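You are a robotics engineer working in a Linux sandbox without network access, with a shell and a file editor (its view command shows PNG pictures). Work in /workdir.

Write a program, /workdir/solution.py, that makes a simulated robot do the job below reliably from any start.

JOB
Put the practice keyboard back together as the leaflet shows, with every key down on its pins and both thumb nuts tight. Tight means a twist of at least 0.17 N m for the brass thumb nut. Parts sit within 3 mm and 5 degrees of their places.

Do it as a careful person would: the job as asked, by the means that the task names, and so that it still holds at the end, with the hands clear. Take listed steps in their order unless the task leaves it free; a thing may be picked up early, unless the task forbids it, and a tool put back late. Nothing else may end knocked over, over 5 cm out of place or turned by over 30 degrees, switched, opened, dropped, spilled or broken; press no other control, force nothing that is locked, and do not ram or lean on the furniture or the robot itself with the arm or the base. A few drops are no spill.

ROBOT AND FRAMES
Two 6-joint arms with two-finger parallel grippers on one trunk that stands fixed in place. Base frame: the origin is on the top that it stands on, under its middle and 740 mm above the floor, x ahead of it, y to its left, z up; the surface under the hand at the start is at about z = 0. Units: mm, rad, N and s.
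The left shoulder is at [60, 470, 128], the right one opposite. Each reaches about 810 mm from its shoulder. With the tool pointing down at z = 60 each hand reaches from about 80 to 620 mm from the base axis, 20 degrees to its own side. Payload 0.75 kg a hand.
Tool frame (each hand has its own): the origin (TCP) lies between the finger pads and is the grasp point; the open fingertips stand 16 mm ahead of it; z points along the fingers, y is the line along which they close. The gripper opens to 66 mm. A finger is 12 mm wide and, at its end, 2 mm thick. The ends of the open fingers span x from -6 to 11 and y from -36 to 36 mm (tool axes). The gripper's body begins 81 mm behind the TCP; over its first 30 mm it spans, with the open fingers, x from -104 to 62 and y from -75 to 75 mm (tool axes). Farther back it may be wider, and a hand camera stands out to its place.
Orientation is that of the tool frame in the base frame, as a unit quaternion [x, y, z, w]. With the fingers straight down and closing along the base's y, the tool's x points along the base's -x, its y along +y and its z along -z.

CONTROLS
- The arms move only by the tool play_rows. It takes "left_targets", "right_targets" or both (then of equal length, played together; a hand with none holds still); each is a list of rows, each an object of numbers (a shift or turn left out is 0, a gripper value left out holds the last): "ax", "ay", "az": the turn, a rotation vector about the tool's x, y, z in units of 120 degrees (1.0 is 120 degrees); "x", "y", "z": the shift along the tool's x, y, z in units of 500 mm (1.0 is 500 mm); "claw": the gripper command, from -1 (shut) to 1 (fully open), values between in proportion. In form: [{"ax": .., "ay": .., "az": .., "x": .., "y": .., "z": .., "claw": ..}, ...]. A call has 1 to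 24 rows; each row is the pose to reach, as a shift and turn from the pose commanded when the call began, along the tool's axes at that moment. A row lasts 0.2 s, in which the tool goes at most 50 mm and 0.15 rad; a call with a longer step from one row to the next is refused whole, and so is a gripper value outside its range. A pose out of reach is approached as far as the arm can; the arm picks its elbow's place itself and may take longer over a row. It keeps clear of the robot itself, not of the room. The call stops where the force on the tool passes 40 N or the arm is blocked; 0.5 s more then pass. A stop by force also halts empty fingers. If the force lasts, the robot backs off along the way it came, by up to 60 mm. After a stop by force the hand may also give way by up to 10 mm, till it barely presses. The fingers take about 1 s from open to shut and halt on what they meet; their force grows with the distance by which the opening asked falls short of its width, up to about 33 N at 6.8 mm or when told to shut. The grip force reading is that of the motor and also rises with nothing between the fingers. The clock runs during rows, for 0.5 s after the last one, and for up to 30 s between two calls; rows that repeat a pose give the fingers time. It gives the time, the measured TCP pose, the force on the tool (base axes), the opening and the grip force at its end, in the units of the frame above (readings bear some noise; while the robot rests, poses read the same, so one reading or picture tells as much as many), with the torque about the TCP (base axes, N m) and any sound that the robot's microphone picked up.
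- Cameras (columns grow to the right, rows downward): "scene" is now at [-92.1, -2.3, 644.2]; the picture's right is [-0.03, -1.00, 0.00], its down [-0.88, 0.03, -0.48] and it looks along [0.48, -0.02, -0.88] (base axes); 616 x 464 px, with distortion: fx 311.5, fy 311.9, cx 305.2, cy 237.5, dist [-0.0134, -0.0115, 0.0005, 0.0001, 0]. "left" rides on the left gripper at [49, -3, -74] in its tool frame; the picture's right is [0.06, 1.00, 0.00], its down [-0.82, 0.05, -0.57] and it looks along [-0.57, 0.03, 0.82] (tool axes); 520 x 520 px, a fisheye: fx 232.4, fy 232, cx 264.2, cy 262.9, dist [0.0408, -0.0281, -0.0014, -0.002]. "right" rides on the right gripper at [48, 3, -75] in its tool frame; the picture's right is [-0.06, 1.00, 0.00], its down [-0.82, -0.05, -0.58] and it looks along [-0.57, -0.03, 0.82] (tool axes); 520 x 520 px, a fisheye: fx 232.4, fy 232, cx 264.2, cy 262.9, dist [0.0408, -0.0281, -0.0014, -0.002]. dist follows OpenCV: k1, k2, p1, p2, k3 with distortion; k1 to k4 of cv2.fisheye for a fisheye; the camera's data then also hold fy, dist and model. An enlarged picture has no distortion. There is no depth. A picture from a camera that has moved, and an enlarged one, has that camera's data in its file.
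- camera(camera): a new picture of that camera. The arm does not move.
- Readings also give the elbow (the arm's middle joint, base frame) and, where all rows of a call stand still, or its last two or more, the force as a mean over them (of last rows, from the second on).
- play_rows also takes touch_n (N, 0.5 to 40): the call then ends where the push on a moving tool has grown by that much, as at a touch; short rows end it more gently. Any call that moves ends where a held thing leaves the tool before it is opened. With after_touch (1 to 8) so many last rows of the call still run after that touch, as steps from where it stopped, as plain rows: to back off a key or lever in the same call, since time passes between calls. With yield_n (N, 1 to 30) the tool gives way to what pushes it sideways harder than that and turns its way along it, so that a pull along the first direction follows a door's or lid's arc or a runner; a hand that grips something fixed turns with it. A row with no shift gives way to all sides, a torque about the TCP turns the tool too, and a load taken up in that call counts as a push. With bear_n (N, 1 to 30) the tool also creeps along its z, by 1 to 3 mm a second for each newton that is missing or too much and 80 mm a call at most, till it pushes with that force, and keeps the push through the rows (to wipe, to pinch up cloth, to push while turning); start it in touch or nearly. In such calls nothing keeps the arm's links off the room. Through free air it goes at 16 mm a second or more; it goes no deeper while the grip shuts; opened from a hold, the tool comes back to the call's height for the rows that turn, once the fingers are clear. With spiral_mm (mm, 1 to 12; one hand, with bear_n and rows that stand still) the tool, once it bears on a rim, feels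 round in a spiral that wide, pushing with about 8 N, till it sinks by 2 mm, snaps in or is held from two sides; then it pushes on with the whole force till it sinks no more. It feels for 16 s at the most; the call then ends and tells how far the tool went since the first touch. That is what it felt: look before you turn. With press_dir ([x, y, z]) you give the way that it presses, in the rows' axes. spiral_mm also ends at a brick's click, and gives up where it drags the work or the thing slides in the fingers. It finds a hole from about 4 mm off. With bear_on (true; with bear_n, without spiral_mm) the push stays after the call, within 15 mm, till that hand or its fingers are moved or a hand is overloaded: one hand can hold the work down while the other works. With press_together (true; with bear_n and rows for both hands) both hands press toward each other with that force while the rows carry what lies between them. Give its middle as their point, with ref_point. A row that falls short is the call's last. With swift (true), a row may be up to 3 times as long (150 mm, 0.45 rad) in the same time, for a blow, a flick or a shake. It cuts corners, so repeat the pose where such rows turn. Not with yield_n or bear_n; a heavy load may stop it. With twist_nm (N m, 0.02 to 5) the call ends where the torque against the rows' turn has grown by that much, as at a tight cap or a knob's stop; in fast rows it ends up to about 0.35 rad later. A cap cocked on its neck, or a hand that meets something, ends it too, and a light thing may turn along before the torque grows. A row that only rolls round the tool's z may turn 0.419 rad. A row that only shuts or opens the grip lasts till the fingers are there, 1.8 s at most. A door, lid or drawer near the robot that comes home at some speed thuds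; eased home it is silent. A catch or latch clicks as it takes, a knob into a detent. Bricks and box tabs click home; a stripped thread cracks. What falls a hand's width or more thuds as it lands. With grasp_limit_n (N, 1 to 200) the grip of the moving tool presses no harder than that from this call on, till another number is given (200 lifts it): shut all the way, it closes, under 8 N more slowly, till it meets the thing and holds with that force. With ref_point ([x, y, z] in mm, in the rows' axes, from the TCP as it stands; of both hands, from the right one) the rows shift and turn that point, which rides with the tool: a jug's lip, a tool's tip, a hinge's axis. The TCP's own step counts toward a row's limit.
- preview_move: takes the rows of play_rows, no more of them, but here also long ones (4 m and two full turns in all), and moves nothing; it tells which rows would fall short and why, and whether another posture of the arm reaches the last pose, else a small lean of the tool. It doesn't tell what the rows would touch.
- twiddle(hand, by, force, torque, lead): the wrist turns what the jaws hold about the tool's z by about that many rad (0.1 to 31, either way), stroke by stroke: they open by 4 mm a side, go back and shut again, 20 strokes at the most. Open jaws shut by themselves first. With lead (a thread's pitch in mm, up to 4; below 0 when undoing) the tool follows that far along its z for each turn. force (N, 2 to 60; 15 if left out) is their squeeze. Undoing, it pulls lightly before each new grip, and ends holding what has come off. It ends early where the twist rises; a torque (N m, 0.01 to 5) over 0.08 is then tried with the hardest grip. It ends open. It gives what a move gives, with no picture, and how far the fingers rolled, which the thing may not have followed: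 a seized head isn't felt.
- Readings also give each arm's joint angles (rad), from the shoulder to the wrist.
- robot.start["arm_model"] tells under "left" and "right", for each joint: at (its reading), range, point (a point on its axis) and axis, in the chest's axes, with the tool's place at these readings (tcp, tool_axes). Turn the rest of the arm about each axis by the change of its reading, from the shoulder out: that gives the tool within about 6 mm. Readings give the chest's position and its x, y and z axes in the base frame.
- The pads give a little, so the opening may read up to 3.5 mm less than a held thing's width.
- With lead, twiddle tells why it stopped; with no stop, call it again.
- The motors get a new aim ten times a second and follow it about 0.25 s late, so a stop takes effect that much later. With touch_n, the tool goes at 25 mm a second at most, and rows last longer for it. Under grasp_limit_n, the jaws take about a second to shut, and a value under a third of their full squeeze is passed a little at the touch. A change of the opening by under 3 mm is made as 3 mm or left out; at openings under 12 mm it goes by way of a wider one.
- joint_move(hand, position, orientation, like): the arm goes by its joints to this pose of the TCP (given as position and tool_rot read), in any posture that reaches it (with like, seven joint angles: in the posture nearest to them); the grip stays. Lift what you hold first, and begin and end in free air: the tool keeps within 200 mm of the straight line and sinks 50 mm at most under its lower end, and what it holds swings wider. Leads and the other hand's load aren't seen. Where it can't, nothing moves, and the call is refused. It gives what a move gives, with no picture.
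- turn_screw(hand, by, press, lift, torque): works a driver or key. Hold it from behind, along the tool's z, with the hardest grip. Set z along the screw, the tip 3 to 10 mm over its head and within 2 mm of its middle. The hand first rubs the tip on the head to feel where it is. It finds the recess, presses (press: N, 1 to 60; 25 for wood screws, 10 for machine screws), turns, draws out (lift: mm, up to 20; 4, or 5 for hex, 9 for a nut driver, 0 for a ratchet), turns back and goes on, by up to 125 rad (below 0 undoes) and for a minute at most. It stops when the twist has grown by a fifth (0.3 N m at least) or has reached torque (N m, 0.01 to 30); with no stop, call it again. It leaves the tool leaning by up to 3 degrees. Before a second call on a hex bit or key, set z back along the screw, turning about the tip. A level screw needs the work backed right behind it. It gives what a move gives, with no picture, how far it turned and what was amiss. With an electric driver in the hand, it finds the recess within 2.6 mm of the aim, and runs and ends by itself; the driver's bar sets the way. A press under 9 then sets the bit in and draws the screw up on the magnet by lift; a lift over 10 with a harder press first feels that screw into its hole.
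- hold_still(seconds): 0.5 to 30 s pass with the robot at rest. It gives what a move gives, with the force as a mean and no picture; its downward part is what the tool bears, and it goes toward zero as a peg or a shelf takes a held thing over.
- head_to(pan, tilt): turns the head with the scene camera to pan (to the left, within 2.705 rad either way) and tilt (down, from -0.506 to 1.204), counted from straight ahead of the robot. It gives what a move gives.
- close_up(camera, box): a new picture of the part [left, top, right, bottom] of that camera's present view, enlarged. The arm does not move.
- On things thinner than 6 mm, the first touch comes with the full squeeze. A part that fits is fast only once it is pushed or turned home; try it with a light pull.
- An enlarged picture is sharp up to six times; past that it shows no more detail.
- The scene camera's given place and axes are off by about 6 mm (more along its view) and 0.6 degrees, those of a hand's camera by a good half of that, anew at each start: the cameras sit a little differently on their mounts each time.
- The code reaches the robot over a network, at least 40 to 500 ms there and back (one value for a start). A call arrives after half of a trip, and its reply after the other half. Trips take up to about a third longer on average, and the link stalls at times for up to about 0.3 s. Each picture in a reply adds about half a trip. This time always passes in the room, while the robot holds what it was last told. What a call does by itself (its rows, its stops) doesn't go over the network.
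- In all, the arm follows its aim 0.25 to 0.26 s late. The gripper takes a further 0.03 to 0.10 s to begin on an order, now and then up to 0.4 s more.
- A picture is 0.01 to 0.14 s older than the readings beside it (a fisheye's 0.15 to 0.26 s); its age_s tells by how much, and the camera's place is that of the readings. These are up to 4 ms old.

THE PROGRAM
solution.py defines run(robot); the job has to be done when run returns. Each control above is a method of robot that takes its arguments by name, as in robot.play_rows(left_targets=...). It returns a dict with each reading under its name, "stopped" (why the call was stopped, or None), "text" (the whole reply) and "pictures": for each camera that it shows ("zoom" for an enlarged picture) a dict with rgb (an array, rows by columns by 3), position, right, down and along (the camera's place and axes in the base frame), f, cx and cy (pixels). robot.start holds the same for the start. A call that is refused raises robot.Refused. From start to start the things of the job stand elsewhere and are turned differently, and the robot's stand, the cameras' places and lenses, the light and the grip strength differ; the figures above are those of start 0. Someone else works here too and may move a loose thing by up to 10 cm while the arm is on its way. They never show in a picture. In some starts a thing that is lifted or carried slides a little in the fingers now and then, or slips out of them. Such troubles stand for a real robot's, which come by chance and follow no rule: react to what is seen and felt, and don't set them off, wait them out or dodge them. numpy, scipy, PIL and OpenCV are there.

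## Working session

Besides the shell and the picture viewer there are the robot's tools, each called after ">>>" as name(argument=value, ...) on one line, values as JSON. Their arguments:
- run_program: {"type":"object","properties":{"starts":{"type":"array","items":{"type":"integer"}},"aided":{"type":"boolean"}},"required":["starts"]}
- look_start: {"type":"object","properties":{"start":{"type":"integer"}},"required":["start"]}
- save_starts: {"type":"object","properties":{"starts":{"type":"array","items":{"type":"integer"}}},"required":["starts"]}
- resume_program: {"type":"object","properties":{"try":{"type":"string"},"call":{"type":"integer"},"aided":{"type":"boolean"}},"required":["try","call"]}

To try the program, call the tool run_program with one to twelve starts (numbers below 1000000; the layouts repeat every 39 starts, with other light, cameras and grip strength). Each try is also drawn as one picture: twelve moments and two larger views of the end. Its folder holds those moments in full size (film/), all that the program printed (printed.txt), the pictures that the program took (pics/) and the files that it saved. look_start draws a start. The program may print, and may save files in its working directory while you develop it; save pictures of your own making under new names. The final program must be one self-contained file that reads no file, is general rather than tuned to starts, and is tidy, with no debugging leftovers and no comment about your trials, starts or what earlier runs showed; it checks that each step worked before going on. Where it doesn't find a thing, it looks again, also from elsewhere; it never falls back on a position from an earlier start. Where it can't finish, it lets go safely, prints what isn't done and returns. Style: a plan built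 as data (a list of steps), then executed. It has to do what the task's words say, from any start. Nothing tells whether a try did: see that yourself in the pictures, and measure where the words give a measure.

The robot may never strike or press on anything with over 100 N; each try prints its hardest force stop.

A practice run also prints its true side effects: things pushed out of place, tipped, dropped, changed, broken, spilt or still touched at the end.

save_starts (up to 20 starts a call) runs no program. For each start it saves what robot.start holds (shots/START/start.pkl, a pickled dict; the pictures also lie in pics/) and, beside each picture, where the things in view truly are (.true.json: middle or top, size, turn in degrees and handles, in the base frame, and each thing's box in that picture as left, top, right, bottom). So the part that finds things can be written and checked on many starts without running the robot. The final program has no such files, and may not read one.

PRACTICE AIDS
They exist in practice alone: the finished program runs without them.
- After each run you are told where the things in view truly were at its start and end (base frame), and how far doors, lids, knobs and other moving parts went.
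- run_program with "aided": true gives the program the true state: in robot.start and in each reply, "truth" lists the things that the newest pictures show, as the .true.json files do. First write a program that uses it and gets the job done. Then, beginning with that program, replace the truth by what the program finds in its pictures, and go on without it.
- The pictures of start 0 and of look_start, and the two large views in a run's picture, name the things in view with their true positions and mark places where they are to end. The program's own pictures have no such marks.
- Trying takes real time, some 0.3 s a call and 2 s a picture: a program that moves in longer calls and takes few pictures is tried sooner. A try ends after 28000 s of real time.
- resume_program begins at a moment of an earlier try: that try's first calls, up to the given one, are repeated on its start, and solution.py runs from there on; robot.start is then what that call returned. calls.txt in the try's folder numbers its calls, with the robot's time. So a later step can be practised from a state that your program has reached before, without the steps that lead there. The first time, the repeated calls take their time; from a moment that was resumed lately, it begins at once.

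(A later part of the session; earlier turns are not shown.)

```bash
cd /workdir && cat src/j_skills.py
```

```text
# ------------------------------------------------------------------- skills

IN_HAND, BAR_IN_HAND = spread(1.5, 1.5), spread((2, 0.7, 1.5), (2.5, 2.5, 0.6))
WIDE_SLIDE = 12.0
# Views of the frame for calibrating an arm: bearing from the frame's middle, counted from the shoulder's; the tool's
# tilt and its roll joint in degrees; its distance in mm.
CALIBRATION_VIEWS = ((0, 40, 20, 230), (35, 35, -50, 190), (-35, 30, -120, 170), (0, 20, -60, 140), (-30, 45, 60, 170),
                     (20, 30, 130, 150), (0, 60, 0, 330), (45, 50, 70, 260), (-20, 40, -140, 130), (10, 35, 150, 200))
LOOKOUTS = [np.array([x, y, 0.0]) for x in (400, 170) for y in (280, -280, 0)]


def survey(bench):
    """Finds the frame, the mat and the parts, and corrects the head camera's pose by the first two."""
    view = bench.overview()
    given = view.T
    T, merit = Finder(view, bench.fixtures).find(KEY_FRAME, UPRIGHT, 8)
    if merit < 0.15:
        raise Trouble('the frame was not found')
    frame = pose(T[:3, 3] * [1, 1, 0], turn(Z, heading(T[:3, 0])))
    view.T = frame @ inv(T) @ view.T
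    mat, leaflet, pivot = frame @ MAT_AT, (LEAFLET, frame @ LEAFLET_AT), frame[:3, 3]
    result = best_fit([view], [(FRAME, frame)], [(MAT, mat), leaflet], spread(4, 0.5), pivot, 0.55, 4)
    if result.score < 0.35:
        raise Trouble('the frame was not made out clearly')
    view.T = inv(result.motion) @ view.T
    mat = best_fit([view], [(MAT, mat)], [(FRAME, frame)], spread((5, 5, 0.1), (0.02, 0.02, 1)), pivot, 0.5, 4).motion @ mat
    view.T = inv(fit([view], [(FRAME, frame), (MAT, mat)], [leaflet], spread(3, 0.3), pivot).motion) @ view.T
    bench.frame, bench.scene_error = frame, view.T @ inv(given)
    bench.fixtures += [(MAT, mat), (TRAY, mat), leaflet]
    log('frame', frame[:3, 3], heading(frame[:3, 0]), merit, result.score)  # dbg
    search(bench, view, bench.parts)


def search(bench, view, parts):
    """Looks for these parts in a view: for those that lie upright, then any way up or, if lost, however they fell."""
    finder = Finder(view, bench.world())
    for thorough, part in product((False, True), parts):
        if part.at is None:
            lies = (FALLEN if part.losses else FLAT) if thorough else UPRIGHT
            T, merit = finder.find(part.kind, lies, 12 if thorough else 7, part.last_seen)
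            if merit > (0.2 if thorough else 0.5):
                part.put(T)
                part.doubted = thorough or part.losses > 0
                finder.learn(*part.body)
                log('found', part.kind.name, '%.2f' % merit, part.middle.round(), T[2, :3])  # dbg
    keep('search', view, bench.world())  # dbg


def look_for(bench, kind=None):
    """Searches for missing parts with the head camera and with the hands'; with these first if a part is lost again."""
    missing = bench.missing(kind)
    spots = [part.last_seen for part in missing if part.losses] + LOOKOUTS
    looks = [partial(bench.peer, spot) for spot in spots]
    looks.insert(len(looks) if any(part.losses > 1 for part in missing) else 0, bench.overview)
    for look in looks:
        if bench.missing(kind):
            search(bench, look(), missing)


def calibrate(bench, side):
    """Shows an arm's camera the frame from all round, and learns from that where the arm truly is."""
    arm = next(arm for arm in bench.arms if arm.side == side)
    middle = apply(bench.frame, FRAME.middle)
    for swing, tilt, roll, distance in CALIBRATION_VIEWS:
        T = arm.pointing(middle, distance, tilt, np.radians(roll), swing * arm.chain.sign)
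        if strain(arm, [T]) == np.inf or clearance(apply(T, gripper_skin(OPEN + 30)) - 20 * Z, bench.world()) < 20:
            continue
        bench.travel(arm, T)
        view = bench.look(arm)
        doubt = spread(*((12, 2.5), (5, 1.2), (3, 0.7))[min(len(arm.sightings), 2)])
        known = [body for body in bench.world() if body[0].owner is not None]
        rough = best_fit([view], known, [], doubt, apply(view.T, 100 * Z), 0.35, 10)
        view.T = inv(rough.motion) @ view.T
        frame, *rest = bench.world()
        fine = best_fit([view], [frame], rest, spread(1.5, 0.5), middle, 0.5, 2)
        view.T = inv(fine.motion) @ view.T
        log('calib', side, (swing, tilt, roll, distance), '%.2f %.2f' % (rough.score, fine.score), fine.count, step_between(arm.eye(), view.T, middle) * [1, 1, 1, 57.3, 57.3, 57.3])  # dbg
        keep('calib', view, bench.world())  # dbg
        if fine.score > 0.42:
            arm.learn(view.T, middle)
    if len(arm.sightings) < 4:
        raise Trouble(f'the {side} arm could not be calibrated')
    bench.park(arm)


def approach_gap(bench, part, leg):
    """The widest opening, up to the usual one, with which the fingers pass what lies beside the part."""
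    T, bodies = taking_pose(part, leg), bench.world(part)
    gaps = leg.grasp.width + np.array([SPARE_GAP, 13, 9])
    return next((gap for gap in gaps if room_beside(apply(T, gripper_skin(gap)), bodies) > 3), leg.grasp.width + 6)


def reconsider(bench, view, part):
    """Weighs in a close view whether a part doesn't lie otherwise than it seemed: on another face, or end for end."""
    finder = Finder(view, bench.world(part))
    merit = finder.judge(part.kind, part.T, spread(1, 0.7))[1]
    T, rival = finder.find(part.kind, FLAT, 5, part.middle) if merit < SURE else (None, 0.0)
    log('  reconsider', part.kind.name, '%.2f %.2f' % (merit, rival), T is not None and T[2, :3])  # dbg
    if rival > max(1.2 * merit, 0.3):
        part.put(min((T @ alike for alike in part.kind.alike), key=lambda same: apart(same, part.T)[1]))


def take(bench, part, leg):
    """Looks closely at a part and grips it; gives up early if it isn't where the leg was planned for."""
    arm, giver, planned = leg.arm, part.holder, part.T
    bench.travel(arm, backed(taking_pose(part, leg), 65))
    arm.grip(leg.grasp.width + 35)
    view = bench.look(arm)
    if bench.sight([view], part, spread(4, 2) if giver else spread((4, 4, 1.5), (1, 1, 2)), 4) < 0.4:
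        if giver:
            raise Trouble(f'the {part.kind.name} is not seen in the other hand')
        return part.lose()
    if not giver:
        if part.doubted:
            reconsider(bench, view, part)
        if np.any(np.array(apart(planned, part.T)) > (12, 8)):
            return
    arm.grip(approach_gap(bench, part, leg))
    for distance in (35, 24):
        arm.glide(backed(taking_pose(part, leg), distance))
    if bench.sight([bench.look(arm)], part, spread(1.5, 1)) < 0.35:
        arm.glide(backed(arm.pose(), 45))
        return
    for distance in (16, 4):
        arm.glide(backed(taking_pose(part, leg), distance))
    arm.glide(taking_pose(part, leg), press=0)
    arm.grip(0)
    if not -4.5 < arm.gap - leg.grasp.width < 2:
        arm.grip(approach_gap(bench, part, leg))
        arm.glide(backed(arm.pose(), 45))
        if not giver:
            part.lose()
        raise Trouble(f'the fingers missed the {part.kind.name}')
    part.put(arm.pose() @ inv(leg.grasp.tool), arm)
    part.width = leg.grasp.width
    if giver:
        giver.grip(giver.gap + SPARE_GAP)
        giver.glide(backed(giver.pose(), 50))
        bench.park(giver)
    else:
        arm.glide(shifted(arm.pose(), 42 * Z))
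    check_hold(bench, part, [bench.look(arm)])


def slipped(bench, part):
    """Whether a held part has left the fingers; it is then looked for in the place that it was over, or anywhere."""
    if part.holder.gap > part.width - 4.5:
        return False
    for place in PLACES:
        seat = bench.frame @ place.pose
        over = np.linalg.norm((apply(seat, place.kind.shape.middle) - part.middle)[:2]) < 6
        if over and place.kind is part.kind and not bench.seated(place):
            part.put(seat, place=place)
            return True
    part.lose()
    return True


def seen_in_hand(bench, part, views, slide=0):
    """Measures how a part lies in the hand, where it may have slid or swung; tells whether it was made out."""
    before, bar = part.at, part.kind in BARS
    best = bench.sight(views, part, BAR_IN_HAND if bar else IN_HAND, slide=slide), part.at
    if best[0] > (0.5 if bar else 0.4):
        return True
    for swing, shift in product((0, 12, -12, 25, -25, 45, -45), (0,) if slide else (0, 9, -9)):
        part.at = nudged(before, np.r_[shift * X, np.radians(swing) * Y], PINCH)
        score = bench.sight(views, part, spread((4, 1.5, 4), (2, 6, 2)), 2, slide and WIDE_SLIDE)
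        best = max(best, (score - 0.002 * abs(swing) - 0.004 * abs(shift), part.at), key=first)
        if best[0] > 0.55:
            break
    part.at = best[1] if best[0] > 0.36 else before
    return best[0] > 0.36


def check_hold(bench, part, views, slide=0):
    if slipped(bench, part):
        raise Trouble(f'the {part.kind.name} slipped out of the hand')
    if not seen_in_hand(bench, part, views, slide):
        raise Trouble(f'the {part.kind.name} is not made out in the hand')


def set_down(bench, part):
    """Lays a held part on the freest spot of the mat, and lets go of it."""
    arm, kind, bodies = part.holder, part.kind, bench.world(part)
    faces = [face @ alike[:3, :3] for face, alike in product(ANY_FACE, kind.alike)]
    rest = min(faces, key=lambda R: R[2] @ part.at[2, :3])
    skin = np.vstack([gripper_skin(part.width + SPARE_GAP), apply(part.at, kind.skin)])
    others, options = [body for body in bodies if body[0] is not MAT], []
    for x, y, yaw in product(range(-190, 60, 30), range(150, 390, 20), range(0, 360, 45)):
        R = turn(Z, yaw) @ rest
        spot = apply(bench.frame, (x, y * arm.chain.sign, MAT_TOP - (kind.skin @ R[2]).min()))
        tool = pose(spot - R @ kind.shape.middle * [1, 1, 0], R) @ inv(part.at)
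        if (cost := strain(arm, [tool, shifted(tool, 60 * Z)])) < np.inf:
            options.append((cost - clearance(apply(tool, skin) + 25 * Z, [(shape, shifted(T, 25 * Z)) for shape, T in others]), tool))
    if not options:
        raise Trouble(f"the {kind.name} can't be set down")
    tool = min(options, key=first)[1]
    bench.travel(arm, shifted(tool, 60 * Z))
    for height in (45, 32, 22, 14, 7, 1):
        arm.glide(shifted(tool, height * Z), press=0)
        if arm.pose()[2, 3] > tool[2, 3] + height + 8:
            break
    arm.grip(part.width + SPARE_GAP)
    part.put(tool @ part.at)
    part.doubted = True
    arm.glide(shifted(arm.pose(), 45 * Z))


def make_room(bench, part):
    """Slides a hemmed-in part to and fro under shut fingertips, so that it pushes the loose parts beside it away."""
    points, options = apply(part.T, part.kind.shape.skin(2)), []
    for arm, grasp in product(bench.arms, grasps_of(part.kind)):
        T = part.T @ grasp.tool
        tip = apply(T, TIP)
        if T[2, 2] < -0.8:
            T = shifted(T, (points[np.linalg.norm((points - tip)[:, :2], axis=1) < 7, 2].max(initial=0) - tip[2]) * Z)
            if room_beside(apply(T, gripper_skin(0)), bench.world(part)) > 1:
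                options.append((grasp.cost + strain(arm, [T, shifted(T, 45 * Z)]), arm, T))
    cost, arm, T = min(options, key=first, default=(np.inf, None, None))
    if cost == np.inf:
        return
    across, firm = unit(T[:3, 1] * [1, 1, 0]), bench.keyboard() + bench.fixtures
    slack = min(room_beside(points, firm), 2) - 0.5
    ends = [side * next(s for s in (16, 12, 8, 4, 0) if room_beside(points + side * s * across, firm) > slack) for side in (1, -1)]
    log('  make room', part.kind.name, arm.side, T[:3, 3].round(), ends)  # dbg
    bench.park(arm.other)
    bench.travel(arm, shifted(T, 45 * Z))
    before = part.middle
    bench.sight([bench.look(arm)], part, spread((4, 4, 1.5), (1, 1, 2)))
    T = shifted(T, part.middle - before)
    arm.grip(0)
    for height in (20, 6):
        arm.glide(shifted(T, height * Z))
    for aside in (0, *ends, np.mean(ends)):
        arm.glide(shifted(T, aside * across), press=4)
    arm.glide(shifted(arm.pose(), 45 * Z))
    arm.grip(OPEN)


def fetch(bench, place):
    """Gets a part for this place into a hand that can seat it."""
    for _ in range(10):
        held = [part for part in bench.parts if part.holder]
        if not held:
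            look_for(bench, place.kind)
        loose = [part for part in bench.parts if part.kind is place.kind and part.at is not None and not part.place]
        cost, legs, part = min(((*route(bench, part, place), part) for part in held or loose), key=first, default=(np.inf, [], None))
        log('route', place.name, '%.1f' % cost, [(leg.arm.side, apply(leg.grasp.tool, TIP).round(), leg.grasp.tool[:3, 2].round(1), leg.tilt) for leg in legs])  # dbg
        if held and cost == np.inf:
            set_down(bench, part)
        elif cost == np.inf:
            for part in loose:
                if part.doubted:
                    make_room(bench, part)
                part.lose()
            raise Trouble(f'no {place.kind.name} was found that can be brought to its place')
        elif not held:
            bench.park(legs[0].arm.other)
            take(bench, part, legs[0])
        elif len(legs) > 1:
            bench.travel(part.holder, legs[1].meeting @ inv(part.at))
            take(bench, part, legs[1])
        else:
            return part
    raise Trouble(f'the {place.kind.name} was not got hold of')


def withdraw(bench):
    """Draws the hands back from whatever they are close to: upward with a part, else with the fingers a little open."""
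    for arm in bench.arms:
        part = bench.held_by(arm)
        if part:
            arm.grip(0)
        holds = part and not slipped(bench, part)
        start, others = arm.pose(), bench.world(part) + bench.grippers(arm.other)
        if clearance(apply(start, bench.skin(arm)), others) < 20:
            if not holds and arm.squeeze > 3:
                arm.grip(arm.gap + RELEASE_GAP + 2)
            ways = [shifted(start, distance * (Z if holds else -start[:3, 2])) for distance in (45, 30, 15)]
            arm.glide(next((T for T in ways if arm.room(T) > 0.03), start))


def recover(bench, afresh):
    """Frees the hands after trouble and looks at everything again; afresh sets down what is held."""
    withdraw(bench)
    if bench.frame is None:
        bench.gazes.append(bench.gazes.pop(0))
        return
    view = bench.overview()
    bench.find_frame(view)
    for part in bench.parts:
        if part.at is not None and not part.place and not part.holder:
            if bench.sight([view], part, spread((2, 2, 1), (1, 1, 1.5))) < 0.3:
                part.lose()
    search(bench, view, bench.missing())
    for part in bench.parts:
        if part.holder and (afresh or not seen_in_hand(bench, part, [bench.look(part.holder)])):
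            set_down(bench, part)
```

```bash
cd /workdir && cat src/jk_seat.py src/jl_nut.py src/k_plan.py
```

```text
# ------------------------------------------------------------------ seating

# Sideways offsets in mm at which a part that stands on its pins is tried, from the middle outward.
FEELING = [0.45 * np.sqrt(k) * turn(Z, 137.5 * k)[0] for k in range(12)]
# How far off in mm a part may seem to be while it is on its guides, and when it sits.
ASIDE, SEATED = 4.0, 3.0


def misses(T, seat, place):
    """How far the points where a part at T meets its guides are from where they are on this seat."""
    guides = apply(inv(seat) @ place.pose, place.guides)
    return apply(T, guides) - apply(seat, guides)


class Seating:
    """The way of a held part down to its seat; heights count from there."""

    def __init__(self, bench, part, place):
        self.bench, self.part, self.place, self.arm = bench, part, place, part.holder
        cost, self.seat = seating(bench, self.arm, part, holding(part), place, {})
        if cost == np.inf:
            raise Trouble(f"the {part.kind.name} can't be seated as it is held")

    def tool(self, height, aside=0):
        return shifted(self.bench.frame @ self.seat, height * Z + aside) @ inv(self.part.at)

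    def misses(self):
        return misses(inv(self.bench.frame) @ self.part.T, self.seat, self.place)

    @property
    def height(self):
        return self.misses()[:, 2].max()

    @property
    def aside(self):
        return np.linalg.norm(self.misses()[:, :2], axis=1).max()

    @property
    def slant(self):
        return np.ptp(self.misses()[:, 2])

    def look(self, slide=4.0):
        views = [self.bench.look(self.arm)]
        self.bench.sight_frame(views[0])
        if len(self.part.kind.alike) > 1:
            views += self.bench.glance()
        check_hold(self.bench, self.part, views, slide if self.part.kind in BARS and len(views) > 1 else 0)
        log(' seen', self.misses().ravel())  # dbg

    def go(self, height, aside=0, press=None):
        self.arm.glide(self.tool(height, aside), press)
        log(' at', '%.1f' % height, self.misses().ravel())  # dbg

    def rock(self, count, height, press):
        """One more push, a little to one side and, for a round part, with a twist."""
        if count and self.part.kind.round:
            before, self.seat = self.seat, self.seat @ pose(R=turn(Z, 20 * (-1) ** count))
            if min(self.arm.room(self.tool(above)) for above in (0, hover_height(self.place) + 8)) < 0.05:
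                self.seat = before
        self.go(height, FEELING[count], press)

    def line_up(self):
        """Comes down in steps till the part is a little over its guides."""
        hover = hover_height(self.place)
        self.bench.travel(self.arm, self.tool(hover + 18))
        self.look(WIDE_SLIDE)
        self.go(hover + 10)
        self.go(hover + 4)
        self.look()
        for height in np.arange(hover - 2, self.place.entry + 7, -6):
            self.go(height)

    def land(self):
        """Aims at the guides from just over them, again if the arm came out beside, and goes down."""
        entry = self.place.entry
        for attempt in range(4):
            if attempt:
                self.go(entry + 11)
                self.go(entry + 7)
            self.go(entry + 4)
            self.go(entry + 2, press=0)
            if self.aside < self.place.play * (1 + 0.25 * attempt) or self.height < entry - 2:
                break
        self.go(entry - 4.5, press=0)

    def feel(self):
        """Feels about with a light push if the part has come to stand on its guides; tells whether it is on them."""
        entry = self.place.entry
        for count in range(3 if self.part.kind in BARS else 7):
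            if count:
                self.rock(count - 1, min(self.height, entry) - 1.5, self.place.press)
            if self.height < entry - 2.5 or count == 1:
                self.look()
                if self.height + 0.3 * self.slant < entry - 2.5 and self.aside < ASIDE:
                    return True
                if self.slant > 4 or self.aside > 2.5:
                    break
        return False

    def enter(self):
        """Gets the part onto its guides; after a miss it is lifted, looked at and tried a little to one side."""
        middle, entry = self.seat, self.place.entry
        for count, offset in enumerate(FEELING[:12:2]):
            self.seat = shifted(middle, offset)
            if count:
                self.go(entry + 12, press=0)
                log(' PECK', count)  # dbg
            if count or hover_height(self.place) > entry + 4:
                self.go(entry + 7)
                self.look()
            self.land()
            if self.feel():
                return
        self.give_up("didn't find its guides")

    def sink(self, to):
        """Goes down along the guides, rocking the part where it sticks."""
        stuck = 0
        while self.height > to + (2.5 if stuck > 1 else 1.2):
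            before = self.height
            self.rock(stuck, max(before - 9, to), self.place.press * min(stuck, 3) / 2)
            stuck += self.height > before - 1
            if stuck > 7:
                self.give_up('stuck on the way down')
        self.look()
        if self.height > self.place.entry - 1.5 or self.aside > ASIDE:
            self.give_up('came off its guides')

    def give_up(self, why):
        self.go(hover_height(self.place) + 8, press=0)
        raise Trouble(f'the {self.part.kind.name} {why}')

    def let_go(self):
        self.arm.grip(self.part.width + RELEASE_GAP)
        self.part.put(self.bench.frame @ self.place.pose, place=self.place)
        self.arm.glide(shifted(self.arm.pose(), 22 * Z))
        self.arm.grip(50)


def perches(place):
    """Poses in which a bar lies with one end in its place and the other on the rim of its guide."""
    return [place.pose @ nudged(np.eye(4), np.r_[0, 0, 0, np.cross(end, [0, aside, -place.entry]) / (2 * end @ end)], end)
            for end, aside in product(place.guides, (-6, 6))]


def inspect(bench, part, view):
    """How far in mm a part that was let go is seen from its place; infinite if it isn't made out there."""
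    place = part.place
    bench.sight_frame(view, without=part)
    views = [view] + bench.glance(part)

    def seen_from(start, doubt):
        part.at = start
        return bench.sight(views, part, doubt), part.at

    found = [seen_from(place.pose, spread((0.7, 0.7, 3), (0.7, 1.5, 0.7)))]
    if place is SLAT_PLACE:
        found += [seen_from(T, spread(1.2, 1)) for T in perches(place)]
    if found[0][0] < 0.38:
        found.append(seen_from(place.pose, spread((3, 3, 12), (4, 6, 2))))
    score, part.at = max(found, key=first)
    off = misses(part.at, place.pose, place)
    log(' SEATED', place.name, '%.2f' % score, off.ravel(), np.array([s for s, _ in found]))  # dbg
    return max(off[:, 2].max(), np.linalg.norm(off[:, :2], axis=1).max()) if score > 0.38 else np.inf


def fit_part(bench, place):
    """Seats a part and sees that it sits; one that doesn't is taken up again where the fingers can get at it."""
    part, off = bench.seated(place), np.inf
    if part is None:
        part = fetch(bench, place)
        way = Seating(bench, part, place)
        way.line_up()
        way.enter()
        way.sink(release_height(bench, part, way.tool(0), part.width))
        way.let_go()
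        off = inspect(bench, part, bench.look(way.arm))
    if off > SEATED:
        off = inspect(bench, part, bench.peer(part.middle))
    if off == np.inf:
        part.lose()
        raise Trouble(f'the {part.kind.name} is not seen in its place')
    if off > SEATED:
        part.put(part.T)
        if route(bench, part, place)[0] < np.inf:
            raise Trouble(f'the {part.kind.name} is {off:.0f} mm off its place')
        part.put(part.T, place=place)
        print(f'the {place.name} seems to sit {off:.0f} mm off, and is out of reach there')
    else:
        part.at = place.pose


# --------------------------------------------------------------- tightening

# Half a stroke in rad and the thread's pitch in mm; the twist in N m that a nut gets, and the least that will do
# where the fingers slide round it under that; the force in N with which the other hand holds the frame down.
STROKE, LEAD, FULL_TWIST, ENOUGH_TWIST, HOLD_DOWN = 2.7, 1.0, 0.28, 0.22, 6.0


def hold_frame(bench, arm):
    """Sets a hand's fingertips on the cheek at its side, so that the frame neither slides nor turns along."""

    def tool(above):
        spot = apply(bench.frame, (CHEEK_X, SIDE_Y * arm.chain.sign, BASE_TOP + CHEEK.bounds[1, 2] + above))
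        return arm.pointing(spot, TIP[2] + 1.5, 22, arm.chain.sign * STROKE)

    bench.travel(arm, tool(40))
    bench.sight_frame(bench.look(arm))
    arm.grip(0)
    for above in (22, 12, 5):
        arm.glide(tool(above))
    arm.glide(tool(0), press=HOLD_DOWN)
    if apart(arm.pose(), tool(0))[0] > 6:
        raise Trouble(f'the {arm.side} hand missed the cheek')


class Screwing:
    """Runs a nut down its stud, stroke by stroke; its height counts from the rail."""

    def __init__(self, bench, place):
        self.bench, self.place, self.nut = bench, place, bench.seated(place)
        self.arm = bench.arms[int(place.pose[1, 3] < 0)]
        self.idle_twists, self.wanted = [0.06], FULL_TWIST

    @property
    def height(self):
        return self.nut.at[2, 3] - self.place.pose[2, 3] + THREAD

    def tool(self, above=0.0):
        """The tool's pose over the nut at the start of a stroke, as upright as the arm's reach allows."""
        head = apply(self.nut.T, NUT_HEAD) + above * Z
        for tilt in np.arange(0, 20, 0.5):
            T = self.arm.pointing(head, TIP[2] - 2, tilt, self.arm.chain.sign * STROKE)
            if self.arm.room(T) > 0.3:
                return T
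        raise Trouble(f'the {self.place.name} is out of reach')

    def look(self):
        view = self.bench.look(self.arm)
        self.bench.sight_frame(view, without=self.nut)
        if self.bench.sight([view] + self.bench.glance(self.nut), self.nut, spread((0.7, 0.7, 1.5), 0.5)) < 0.3:
            raise Trouble(f'the {self.place.name} is not made out on its stud')
        self.nut.at = shifted(self.place.pose, (self.height - THREAD) * Z)
        log(' NUT %.2f' % self.height, step_between(self.tool(), self.arm.pose()) * [1, 1, 1, 57.3, 57.3, 57.3], self.bench.frame[:3, 3])  # dbg

    def come_down(self):
        self.bench.travel(self.arm, self.tool(45))
        self.arm.grip(NUT_WIDTH + 14)
        self.arm.glide(self.tool(30))
        self.look()
        self.arm.glide(self.tool(18))
        self.arm.glide(self.tool(9))

    def grip(self, squash):
        """Takes the nut, with the fingers at its head and the hand on its axis; they shut by squash mm more than it allows."""
        for attempt in range(4):
            off = apply(inv(self.arm.pose()), self.tool()[:3, 3])
            if np.all(np.abs(off) < np.array([1.2, 2.0, 2.5]) * (2 if attempt == 3 else 1)):
                break
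            if attempt == 3:
                raise Trouble(f"the hand doesn't get to the {self.place.name}")
            if off[2] < 4:
                self.arm.glide(self.tool(5))
            self.arm.glide(self.tool())
        self.arm.grip(NUT_WIDTH - squash)
        self.check_grip()
        self.arm.bear_down(3 if self.height > THREAD - 1.2 else 0)

    def check_grip(self):
        if self.arm.squeeze < 3 or self.arm.gap < NUT_WIDTH - 4.5:
            raise Trouble(f'the fingers lost the {self.place.name}')

    def release(self):
        self.arm.bear_down(0)
        self.arm.grip(NUT_WIDTH + 11)

    def pull_up(self):
        """Turns on in small steps with the hardest grip, as long as the nut resists; tells whether it got tight."""
        self.arm.grip(0)
        twists, friction = [0.0], np.median(self.idle_twists)
        while self.arm.rolled < STROKE + 0.25 and len(twists) < 18:
            self.arm.roll(0.02, 0.03)
            self.check_grip()
            twists.append(self.arm.twist - friction)
            log('  pull %.3f %.2f' % (self.arm.rolled, twists[-1]), self.arm.gap)  # dbg
            if sum(twists[-3:]) / 3 > self.wanted:
                return True
            if len(twists) > 4 and np.mean(twists[-2:]) < 0.08:
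                break
        if max(twists) > ENOUGH_TWIST:
            self.wanted = max(self.wanted - 0.02, ENOUGH_TWIST)
        return False

    def stroke(self, careful):
        """One stroke, slow and with a firm grip if the nut may come to sit; tells whether it got tight."""
        self.grip(6 if careful else 3.5)
        stopped = self.arm.roll(STROKE - self.arm.rolled, 0.12 if careful else 0.4, twist_nm=0.12)
        log('  stroke', stopped, '%.2f' % self.arm.rolled, self.arm.twist, self.arm.gap, self.arm.squeeze, self.arm.reply[self.arm.side + '_ft_force'])  # dbg
        self.check_grip()
        if stopped:
            self.arm.other.bear_down(HOLD_DOWN)
        log('  helper', self.arm.other.pose()[:3, 3], self.arm.reply[self.arm.other.side + '_ft_force'])  # dbg
        return (stopped or self.arm.twist > 0.19) and self.pull_up()

    def run_down(self):
        """Strokes till the nut is tight; one that binds while still high is backed off."""
        least = self.height
        for _ in range(16):
            tight = self.stroke(careful=least < 2.4)
            run = LEAD * (self.arm.rolled + STROKE) / (2 * np.pi)
            if tight and self.height - run > 2.5:
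                self.arm.roll(-STROKE - self.arm.rolled, 0.2)
                tight, run = False, 0.0
            self.release()
            self.nut.at = shifted(self.nut.at, -min(run, self.height) * Z)
            if tight:
                return
            self.arm.roll(-STROKE - self.arm.rolled, 0.4)
            self.idle_twists.append(-self.arm.twist)
            self.look()
            least = min(least - run, self.height)
        raise Trouble(f"the {self.place.name} doesn't get tight")


def tighten(bench, place):
    work = Screwing(bench, place)
    helper = work.arm.other
    hold_frame(bench, helper)
    work.come_down()
    work.run_down()
    work.arm.grip(OPEN)
    work.arm.glide(shifted(backed(work.arm.pose(), 25), 8 * unit(work.arm.chain.shoulder - work.nut.middle)))
    helper.glide(shifted(helper.pose(), 35 * Z))
    helper.grip(OPEN)
    work.look()
    if work.height > 2:
        raise Trouble(f'the {place.name} is not down on the rail')


# ----------------------------------------------------------------- the plan

Step = namedtuple('Step', 'what action arguments')

PLAN = [Step('finding the frame and the parts', survey, ()),
        *(Step(f'calibrating the {side} arm', calibrate, (side,)) for side in ('left', 'right')),
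        Step('looking for parts that were not seen', look_for, ()),
        *(Step(f'seating the {place.name}', fit_part, (place,)) for place in PLACES),
        *(Step(f'tightening the {place.name}', tighten, (place,)) for place in NUT_PLACES)]
ATTEMPTS = 8


def worked(what, action, *arguments):
    """Runs an action, and tells whether it went well; if not, it prints why."""
    try:
        action(*arguments)
    except Exception as trouble:
        print(f'{what}: {trouble}')
        log('TROUBLE', what, repr(trouble), '' if isinstance(trouble, Trouble) else traceback.format_exc())  # dbg
        return False
    return True


def carry_out(bench, step):
    for attempt in range(ATTEMPTS):
        dump(bench, step)  # dbg
        log('==', step.what, 't', max(arm.reply['t'] for arm in bench.arms), 'call', bench.robot.n)  # dbg
        if worked(step.what, step.action, bench, *step.arguments):
            return True
        worked('looking again', recover, bench, attempt % 2 == 1)
    return False


def clear_hands(bench):
    for part in bench.parts:
        if part.holder:
            set_down(bench, part)
    for arm in bench.arms:
        bench.park(arm)


def run(robot):
    robot = Counted(robot)  # dbg
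    bench = Bench(robot) if not RESUME else resumed(robot)  # dbg
    bench = Bench(robot)  # fin
    for index, step in enumerate(PLAN):
        if skip(bench, step):  # dbg
            continue  # dbg
        if not carry_out(bench, step):
            print('Not done:', '; '.join(left.what for left in PLAN[index:]))
            break
    else:
        print('The keyboard is together and both thumb nuts are tight.')
    any(worked('clearing the hands', clear_hands, bench) for _ in range(3))
```

```bash
cd /workdir && cat src/f_find.py; cat dev/debug.py; cat dev/off.py; cat lg tr sl seatstat; ls runs | tail -20
```

```text
# ------------------------------------------------------------ finding parts

WORK_AREA = ((-20, 660), (-620, 620))
TONES = np.array([[1 / 3, 1, 0], [1 / 3, -1, 1], [1 / 3, 0, -1]])
ANY_FACE = [turn(X, angle) for angle in (0, 90, -90, 180)]
SURE = 0.55

# A way in which a part may lie: how it is turned about its length, whether on top of other parts, and how likely that is.
Lie = namedtuple('Lie', 'rest on_top odds')
UPRIGHT = [Lie(np.eye(3), False, 1.0)]
FLAT = UPRIGHT + [Lie(face, False, 0.9) for face in ANY_FACE[1:]]
FALLEN = (FLAT + [Lie(face, True, 0.85) for face in ANY_FACE]
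          + [Lie(turn(X, angle) @ face, False, 0.8) for face in ANY_FACE for angle in (28, -28)])


def mosaic(pictures, f=900.0):
    """One view from several enlarged pictures of a camera at rest."""
    tiles = [View(picture) for picture in pictures]
    span = np.vstack([(np.array([0 * t.size, t.size]) - 0.5 - t.c) / t.f for t in tiles])
    c, size = -span.min(0) * f, (np.ptp(span, axis=0) * f).astype(int)
    rgb = np.zeros((size[1], size[0], 3), np.uint8)
    for t in tiles:
        cv2.warpAffine(t.rgb, np.c_[np.diag(f / t.f), c - t.c * f / t.f], tuple(size), rgb, cv2.INTER_LINEAR,
                       cv2.BORDER_TRANSPARENT)
    return View(dict(pictures[0], rgb=rgb, f=f, cx=c[0], cy=c[1]))


def likeness(tones, wanted, slack=1.0):
    """From 0 to 1: how well brightness and hue, as TONES gives them, match."""
    miss = np.square(tones - wanted)
    hue = 0.07 + 0.1 * np.hypot(wanted[..., 1], wanted[..., 2])
    return np.exp(-0.5 * (miss[..., 0] / 0.09 + (miss[..., 1] + miss[..., 2]) / hue ** 2) / slack ** 2)


def paint_tones(names, light=1.0):
    return (np.log(np.array([PAINT[name] for name in names]) * np.reshape(light, (-1, 1)) + 14) @ TONES).astype(np.float32)


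def ground_under(points, world):
    """Height of the highest body, or of the table, at each point's place."""
    eye = np.r_[points[:, :2].mean(0), 1e6]
    rays = unit(points * [1, 1, 0] - eye)
    depth = np.min([np.full(len(points), np.inf)] + [shape.hit(apply(inv(T), eye), rays @ T[:3, :3])[0] for shape, T in world], 0)
    return np.where(np.isfinite(depth), eye[2] + depth * rays[:, 2], 0)


def resting(kind, T, supports):
    """The pose in which a part comes to rest when it is let down from T onto these bodies."""
    for _ in range(2):
        points, weight = apply(T, kind.skin), apply(T, kind.shape.middle * [0, 0, 1])
        arms = np.c_[np.ones(len(points)), points[:, :2] - weight[:2]]
        need = ground_under(points, supports) - points[:, 2]
        low = need > need.max() - 40
        lift, along_x, along_y = linprog([1, 0, 0], -arms[low], -need[low], bounds=[(None, None), (-0.3, 0.3), (-0.3, 0.3)]).x
        T = nudged(T, np.array([0, 0, lift, along_y, -along_x, 0]), weight)
    return T


class Finder:
    """Searches one view for parts, among what the known world doesn't explain."""

    def __init__(self, view, world):
        self.view, self.world, self.eye = view, list(world), view.T[:3, 3]
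        self.mat = [body for body in world if body[0] is MAT]
        self.cell = max(1, int(view.f[0] / 400))
        self.pixels = np.stack(np.meshgrid(*(np.arange(0, n, self.cell) for n in view.size)), -1)
        self.tones = (view.log[::self.cell, ::self.cell] @ TONES).astype(np.float32)
        self.depth, self.expected = np.zeros(self.pixels.shape[:2]), np.zeros_like(self.tones)
        body = self._expect(np.s_[:, :])
        self.behind_hands = cv2.dilate((body >= len(world)).astype(np.uint8), np.ones((33, 33))) > 0
        self.plain = np.zeros(body.shape, np.float32)
        if self.mat:
            width = int(45 * view.f[0] / self.cell / self.eye[2]) * 2 + 1
            around = cv2.medianBlur(np.ascontiguousarray(view.rgb[::self.cell, ::self.cell]), min(width, 151))
            self.plain = likeness(self.tones, (np.log(around + 14.0) @ TONES).astype(np.float32), 0.8)
        on_mat = np.isin(body, [i for i, (shape, _) in enumerate(world) if shape is MAT])
        if on_mat.sum() > 500:
            self.tones -= np.median(self.tones[on_mat], 0) - paint_tones(['mat'])
        else:
            middle = np.all(np.abs(view.on_level(self.pixels, 0)[..., :2] - [310, 0]) < [200, 400], -1)
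            self.tones -= np.median(self.tones[middle], 0) - paint_tones(['mat', 'mat', 'table']).mean(0)
        self.taken = (body >= 0) & ~on_mat
        self._explain()

    def _expect(self, window):
        size = self.depth[window].shape
        rays = np.array_split(self.view.rays(self.pixels[window].reshape(-1, 2)), size[0] * size[1] // 20000 + 1)
        depth, body, _, colour = map(np.concatenate, zip(*(trace(self.world + self.view.grippers, self.eye, part) for part in rays)))
        self.depth[window], self.expected[window] = depth.reshape(size), (colour @ TONES).reshape(*size, 3)
        return body.reshape(size)

    def _explain(self):
        taken = cv2.dilate(self.taken.astype(np.uint8), np.ones((3, 3))) > 0
        self.familiar = np.maximum(likeness(self.tones, self.expected, 2.0), taken)
        self.explained = np.maximum(self.plain, np.where(taken, 0.3 + 0.7 * likeness(self.tones, self.expected, 2.0),
                                                         likeness(self.tones, self.expected, 0.8)))

    def learn(self, shape, T):
        """Adds a body to what is known."""
        self.world.append((shape, T))
        cells = np.maximum(self.view.project(apply(T, shape.corners)) // self.cell, 0).astype(int)
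        window = np.s_[max(cells[:, 1].min() - 4, 0):cells[:, 1].max() + 5, max(cells[:, 0].min() - 4, 0):cells[:, 0].max() + 5]
        if self.depth[window].size:
            self.taken[window] |= self._expect(window) == len(self.world) - 1
            self._explain()

    def _cells(self, points):
        pixels = self.view.project(points)
        cells = np.clip(np.rint(pixels / self.cell).astype(int), 0, np.array(self.depth.shape[::-1]) - 1)
        cells = cells[..., 1], cells[..., 0]
        return cells, self.view.shows(pixels) & ~self.behind_hands[cells]

    def _odds(self, spots, near):
        """How likely a part is to lie at these spots: on the mat, or near the place where it was last."""
        odds = np.ones(len(spots))
        for shape, T in self.mat:
            odds /= 1 + (np.maximum(np.abs(apply(inv(T), spots)) - shape.bounds[1], 0)[:, :2].max(1) / 150) ** 2
        if near is None:
            return odds
        return np.maximum(0.5 * odds, 1 / (1 + (np.linalg.norm((spots - near)[:, :2], axis=1) / 150) ** 2))

    def _evidence(self, points, normals, paints):
        """For patches of some guesses: their likeness, how much they speak for a new part, and whether they are in view."""
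        cells, shown = self._cells(points)
        sight = self.eye - points
        distance = np.linalg.norm(sight, axis=-1)
        shown &= (np.sum(sight * normals, -1) > 0.2 * distance) & (self.depth[cells] > distance - 8)
        up = normals[..., 2] > 0.7
        wanted = np.where(up[..., None], paint_tones(paints), paint_tones(paints, SIDE_SHADE))
        like, old = likeness(self.tones[cells], wanted, np.where(up & (paints != 'brass'), 1.15, 1.9)), self.explained[cells]
        return like, (0.1 + 0.9 * like) * (1 - old) - old * (1 - like), shown

    def guesses(self, kind, rest, supports, count, near):
        """The likeliest poses for a part of this kind that lies with one of its faces on the supports."""
        points, normals, paints = kind.patches
        outward = RANDOM.permutation(np.flatnonzero(normals @ rest[2] > -0.7))[:300]
        points = (points - kind.shape.middle) @ rest.T
        height = kind.shape.middle @ rest[2] - (kind.shape.corners @ rest[2]).min()
        pitch = 8 if kind is KEY_FRAME else 3
        grid = np.stack(np.meshgrid(*(np.arange(lo, hi, pitch) for lo, hi in WORK_AREA), 0.0), -1)
        spots = grid.reshape(-1, 3)
        spots[:, 2] = cv2.dilate(ground_under(spots, supports).reshape(grid.shape[:2]), np.ones((5, 5))).ravel() + height
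        odd = np.max([likeness(self.tones, tone, 1.9) for light in (1, SIDE_SHADE) for tone in paint_tones(kind.paints, light)], 0)
        odd = cv2.morphologyEx((odd * (1 - self.explained) > 0.35).astype(np.uint8), cv2.MORPH_OPEN, np.ones((2, 2)))
        cells, shown = self._cells(spots)
        spots = spots[shown & (cv2.dilate(odd, np.ones((11, 11)))[cells] > 0)].astype(np.float32)
        odds = self._odds(spots, near)
        turns = np.array([turn(Z, a) for a in np.arange(0, 360, kind.turn_step)], np.float32)
        spot, which = (a.ravel() for a in np.indices((len(spots), len(turns))))
        for used, kept in ((12, 60000), (40, 6000), (300, 6000)):
            chosen = outward[:used]
            offsets, facing = (np.einsum('tij,nj->tni', turns, a) for a in (points[chosen], normals[chosen] @ rest.T))
            merit = np.zeros(len(spot))
            for part in np.array_split(np.arange(len(spot)), len(spot) * used // 200000 + 1):
                _, news, shown = self._evidence(spots[spot[part], None] + offsets[which[part]], facing[which[part]], paints[chosen])
                merit[part] = odds[spot[part]] * np.sum(news * shown, 1) / (shown.sum(1) + 0.1 * len(chosen))
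            best = np.argsort(-merit)[:kept]
            spot, which, merit = spot[best], which[best], merit[best]
        found = []
        while len(spot) and len(found) < count and merit[0] > 0.03:
            R = turns[which[0]].astype(float) @ rest
            found.append(pose(spots[spot[0]] - R @ kind.shape.middle, R))
            close = np.linalg.norm(spots[spot] - spots[spot[0]], axis=1) < 14
            close &= turns[which, :, 0] @ turns[which[0], :, 0] > (-2 if kind.round and abs(rest[2, 2]) > 0.5 else 0.9)
            spot, which, merit = spot[~close], which[~close], merit[~close]
        return found

    def settle(self, kind, T, supports):
        """Lets a guess down onto the supports along its line of sight; gives the pose and how far off that may be."""
        if kind is KEY_FRAME:
            return T, spread((6, 6, 5), (0.6, 0.6, 3))
        if np.abs(T[2, :3]).max() < 0.99:
            return T, spread(3, (5, 5, 2.5))
        middle, T = apply(T, kind.shape.middle), resting(kind, T, supports)
        rise = apply(T, kind.shape.middle)[2] - middle[2]
        T = resting(kind, shifted(T, (self.eye - middle) * [1, 1, 0] * rise / (self.eye - middle)[2]), supports)
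        return T, spread((3, 3, 2), (2, 2, 12 if kind.round else 2.5))

    def judge(self, kind, T, doubt):
        """Fits a guess to the edges; gives the pose and a merit that counts edges, colours and surroundings."""
        result = fit([self.view], [(kind.shape, T)], self.world, doubt, apply(T, kind.shape.middle), searches=2, limit=400)
        T = result.motion @ T
        points, normals, paints = kind.patches
        like, news, shown = self._evidence(apply(T, points), normals @ T[:3, :3].T, paints)
        if result.count < 12 or shown.sum() < 0.12 * len(shown) or not self._dot_agrees(kind, T):
            return T, 0.0
        self.debug = (result.score, result.count, like[shown].mean(), news[shown].mean(), self._stands_out(kind, T))  # dbg
        return T, result.score * np.sqrt(like[shown].mean() * self._stands_out(kind, T)) * np.clip(news[shown].mean() / 0.1, 0, 1)

    def _stands_out(self, kind, T):
        """How much of the picture just around a part shows the table, the mat or known bodies."""
        if not self.mat:
            return 1.0
        outline = np.zeros(self.depth.shape, np.uint8)
        cv2.fillConvexPoly(outline, cv2.convexHull(np.rint(self.view.project(apply(T, kind.skin)) / self.cell).astype(np.int32)), 1)
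        ring = cv2.dilate(outline, np.ones((13, 13))) > cv2.dilate(outline, np.ones((5, 5)))
        return self.familiar[ring].mean() if ring.any() else 0.0

    def _dot_agrees(self, kind, T):
        dots = [solid for solid in kind.shape.solids if solid.top in DOTS]
        if not dots or unit(self.eye - T[:3, 3]) @ T[:3, 2] < 0.3:
            return True
        ring = dots[0].corners.mean((0, 1, 2)) + [r * turn(Z, a)[0] for r in (3, 5, 6.5) for a in range(0, 360, 20)]
        hue = unit(self.tones[self._cells(apply(T, ring))[0]].mean(0)[1:] - paint_tones(['ivory'])[0, 1:])
        agreement = unit(paint_tones(DOTS)[:, 1:] - paint_tones(['ivory'])[0, 1:]) @ hue
        return agreement[DOTS.index(dots[0].top)] > agreement.max() - 0.03

    def find(self, kind, lies, tries, near=None):
        """The likeliest pose of one more part of this kind that lies in one of these ways, and its merit."""
        best, solid = (None, 0.0), [body for body in self.world if body[0].owner is not None]
        for lie in lies:
            supports = solid if lie.on_top else self.mat
            for guess in self.guesses(kind, lie.rest, supports, tries, near):
                T, merit = self.judge(kind, *self.settle(kind, guess, supports))
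                best = max(best, (T, merit * lie.odds), key=itemgetter(1))
                if best[1] > SURE:
                    return best
        return best




import pickle, time, os, traceback
np.set_printoptions(precision=2, suppress=True, linewidth=220)
_LOG = open('log.txt', 'w'); _T0 = time.time(); _N = [0]
def log(*a):
    print('%4.0f' % (time.time() - _T0), *a, file=_LOG); _LOG.flush()
def keep(name, view, world):
    _N[0] += 1
    shapes = {id(v): k for k, v in globals().items() if isinstance(v, Shape)}
    shapes.update({id(v): f'WHITE_KEYS[{i}]' for i, v in enumerate(WHITE_KEYS)}); shapes.update({id(v): f'FINGERS[{i}]' for i, v in FINGERS.items()})
    d = {k: v for k, v in view.__dict__.items() if k not in ('log', 'rgb', 'grippers')}
    d['png'] = cv2.imencode('.png', view.rgb)[1]
    pickle.dump((d, [(shapes[id(s)], T) for s, T in world], [(shapes[id(s)], T) for s, T in view.grippers]), open('k%03d_%s.pkl' % (_N[0], name), 'wb'))
    log('    [k%03d]' % _N[0])

RESUME = None
ONLY = None
class Counted:
    def __init__(self, robot): self._r, self.n = robot, 0
    def __getattr__(self, name):
        f = getattr(self._r, name)
        if not callable(f) or name == 'Refused': return f
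        def g(**k):
            self.n += 1
            return f(**k)
        return g
def _named():
    d = {k: v for k, v in globals().items() if isinstance(v, (Shape, Kind))}
    for n in ('WHITE_KEYS', 'KEYS', 'PLACES'): d.update({f'{n}[{i}]': v for i, v in enumerate(globals()[n])})
    return d
_AT = [0]
def skip(bench, step):
    i = [s is step for s in PLAN].index(True)
    return i < _AT[0] or (ONLY and i not in ONLY)
def dump(bench, step):
    i = [s is step for s in PLAN].index(True)
    names = {id(v): k for k, v in _named().items()}; names[id(bench.robot)] = 'robot'
    names.update({id(c): c.__name__ for c in (Bench, Arm, Part, Chain, View)})
    class P(pickle.Pickler):
        def persistent_id(self, o): return names.get(id(o))
    for a in bench.arms: a.reply = {k: v for k, v in a.reply.items() if k.startswith(('left', 'right')) or k in ('t', 'stopped', 'text')}
    if bench.head is not None: bench.head.rgb = bench.head.log = None
    with open('state_%02d_call%d.pkl' % (i, bench.robot.n), 'wb') as f: P(f).dump(bench)
def load_state(path, robot):
    class U(pickle.Unpickler):
        def persistent_load(self, k): return robot if k == 'robot' else eval(k)
    return U(open(path, 'rb')).load()
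def resumed(robot):
    import glob
    run, step, *call = RESUME
    fs = sorted(glob.glob('/workdir/runs/%s/state_%02d_call*.pkl' % (run, step)), key=lambda f: int(f.split('call')[-1][:-4]))
    f = next((f for f in fs if call and f.endswith('call%d.pkl' % call[0])), fs[0])
    _AT[0], robot.n = step, int(f.split('call')[-1][:-4])
    bench = load_state(f, robot)
    bench.__dict__.setdefault('gazes', list(GAZES))
    bench.arms[0].other, bench.arms[1].other = bench.arms[::-1]
    for p in bench.parts: p.__dict__.setdefault('doubted', False)
    if call and call[0] != robot.n:
        robot.n = call[0]
        for a in bench.arms:
            a._read(robot.start); a.aim = a._command(a.q); a.lag_doubt += np.diag([0.006, 0]) ** 2
    return bench
exec(open('/workdir/dev/lib.py').read())
import types,traceback
_src=open('/workdir/dev/debug.py').read()
exec(_src[_src.index('def _named'):_src.index('_AT = [0]')]); exec(_src[_src.index('def load_state'):_src.index('def resumed')])
def state(run,n):
    b=load_state(glob.glob('/workdir/runs/%s/state_%02d_call*.pkl'%(run,n))[0],types.SimpleNamespace(n=0))
    for p in b.parts: p.__dict__.setdefault('doubted',False)
    b.arms[0].other,b.arms[1].other=b.arms[::-1]
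    return b
#!/bin/bash
# lg run [grep -v pattern]: compact log
cut -c1-${W:-170} /workdir/runs/$1/log.txt | grep -v "${2:-glide\|travel\|  frame \|grip }" | sed 's/^ *//;s/  */ /g' | awk '/^[0-9]+ \[k[0-9]+\]/{printf " %s",$2;next}{printf "\n%s",$0}'; echo
#!/bin/bash
# tr run from to : compact log between two times, without recover's sights
awk -v a=$2 -v b=$3 '$1+0>=a && $1+0<=b' /workdir/runs/$1/log.txt | cut -c1-${W:-150} | grep -v "${4:-glide\|  frame }" | sed 's/^ *//;s/  */ /g' | awk '/^[0-9]+ \[k[0-9]+\]/{if(!skip)printf " %s",$2;next}{t=($2=="sight"&&last=="sight")?t+1:0;last=$2;skip=(t>2&&$(NF-7)+0>0.5); if(!skip)printf "\n%s",$0}'; echo
#!/bin/bash
# sl run pattern: compact seating log of steps matching the pattern
python - "$@" <<'P'
import sys,re
run,pat=sys.argv[1:3]
on=False;out=''
for l in open(f'/workdir/runs/{run}/log.txt'):
    w=l.split()
    if len(w)<2: continue
    if w[1]=='==': on=bool(re.search(pat,l))
    if not on: continue
    t=re.sub(r'\s+',' ',l.strip()).replace('[ ','[').replace(' ]',']')
    r=lambda s:re.sub(r'(\.\d)\d+',r'\1',s)
    if w[1]=='==': out+='\n'+t+'\n  '
    elif w[1]=='TROUBLE': out+='\n  '+t[:130]
    elif w[1] in('seen','SEATED'): out+='\n  '+w[0]+' '+r(t[len(w[0])+1:])+' '
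    elif w[1]=='at': 
        v=[float(x) for x in t[t.index('[')+1:-1].split()]
        out+=' h'+'/'.join('%.0f'%x for x in v[2::3])
    elif w[1]=='route': out+=t[t.index('route'):].replace('array','')+' '
    elif w[1].startswith('[k'): out+=w[1]
    elif w[1] in('STOP','ASTRAY'): out+=' '+t[:90]
print(out)
P
#!/bin/bash
python - "$@" <<'P'
import sys,re,glob,collections
R=collections.defaultdict(list);S=collections.defaultdict(list);T=collections.Counter();Q=collections.defaultdict(list)
for pat in sys.argv[1:]:
  for f in sorted(glob.glob(f'/workdir/runs/{pat}*/log.txt')):
    kind=None;rocks=0;state=0
    for l in open(f):
        w=l.split()
        if len(w)<2: continue
        if w[1]=='==':
            m=re.search('white|black|cheek|slat|rail|nut',l);kind=m and m[0];rocks=0;state=0
        elif w[1]=='TROUBLE': T[re.sub(r'white key \w+( C)?','white key',l[l.index('Trouble') if 'Trouble' in l else 0:].strip())[:90]]+=1
        elif w[1]=='at' and kind:
            h=float(w[2]);e={'white':37.7,'black':37.7,'cheek':28.7,'slat':16.2,'rail':24.5,'nut':6.7}[kind]
            if state==0 and abs(h-(e-4.5))<0.06: state=1
            elif state==1 and e-3.2<h<e-1.4: rocks+=1
            elif state==1 and h<e-3: state=2;R[kind].append(rocks)
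        elif w[1]=='SEATED':
            S[kind].append(float(re.search(r' (\d\.\d\d) \[',l)[1]))
            v=[float(x) for x in l[l.index('[')+1:l.index(']')].split()];Q[kind].append(max(v[2::3]))
for k in S:
    print(k,'rocks',sorted(collections.Counter(R[k]).items()),'scores',sorted(S[k])[:8],'median',sorted(S[k])[len(S[k])//2],'z',sorted(Q[k])[-4:])
for k,v in T.most_common(): print(v,k)
P
030_start43
030_start78
030_start79
031_start43
032_start124
032_start126
032_start128
032_start131
032_start135
032_start141
032_start149
032_start153
033_start159
033_start166
033_start175
033_start176
033_start178
033_start181
033_start186
033_start194
```

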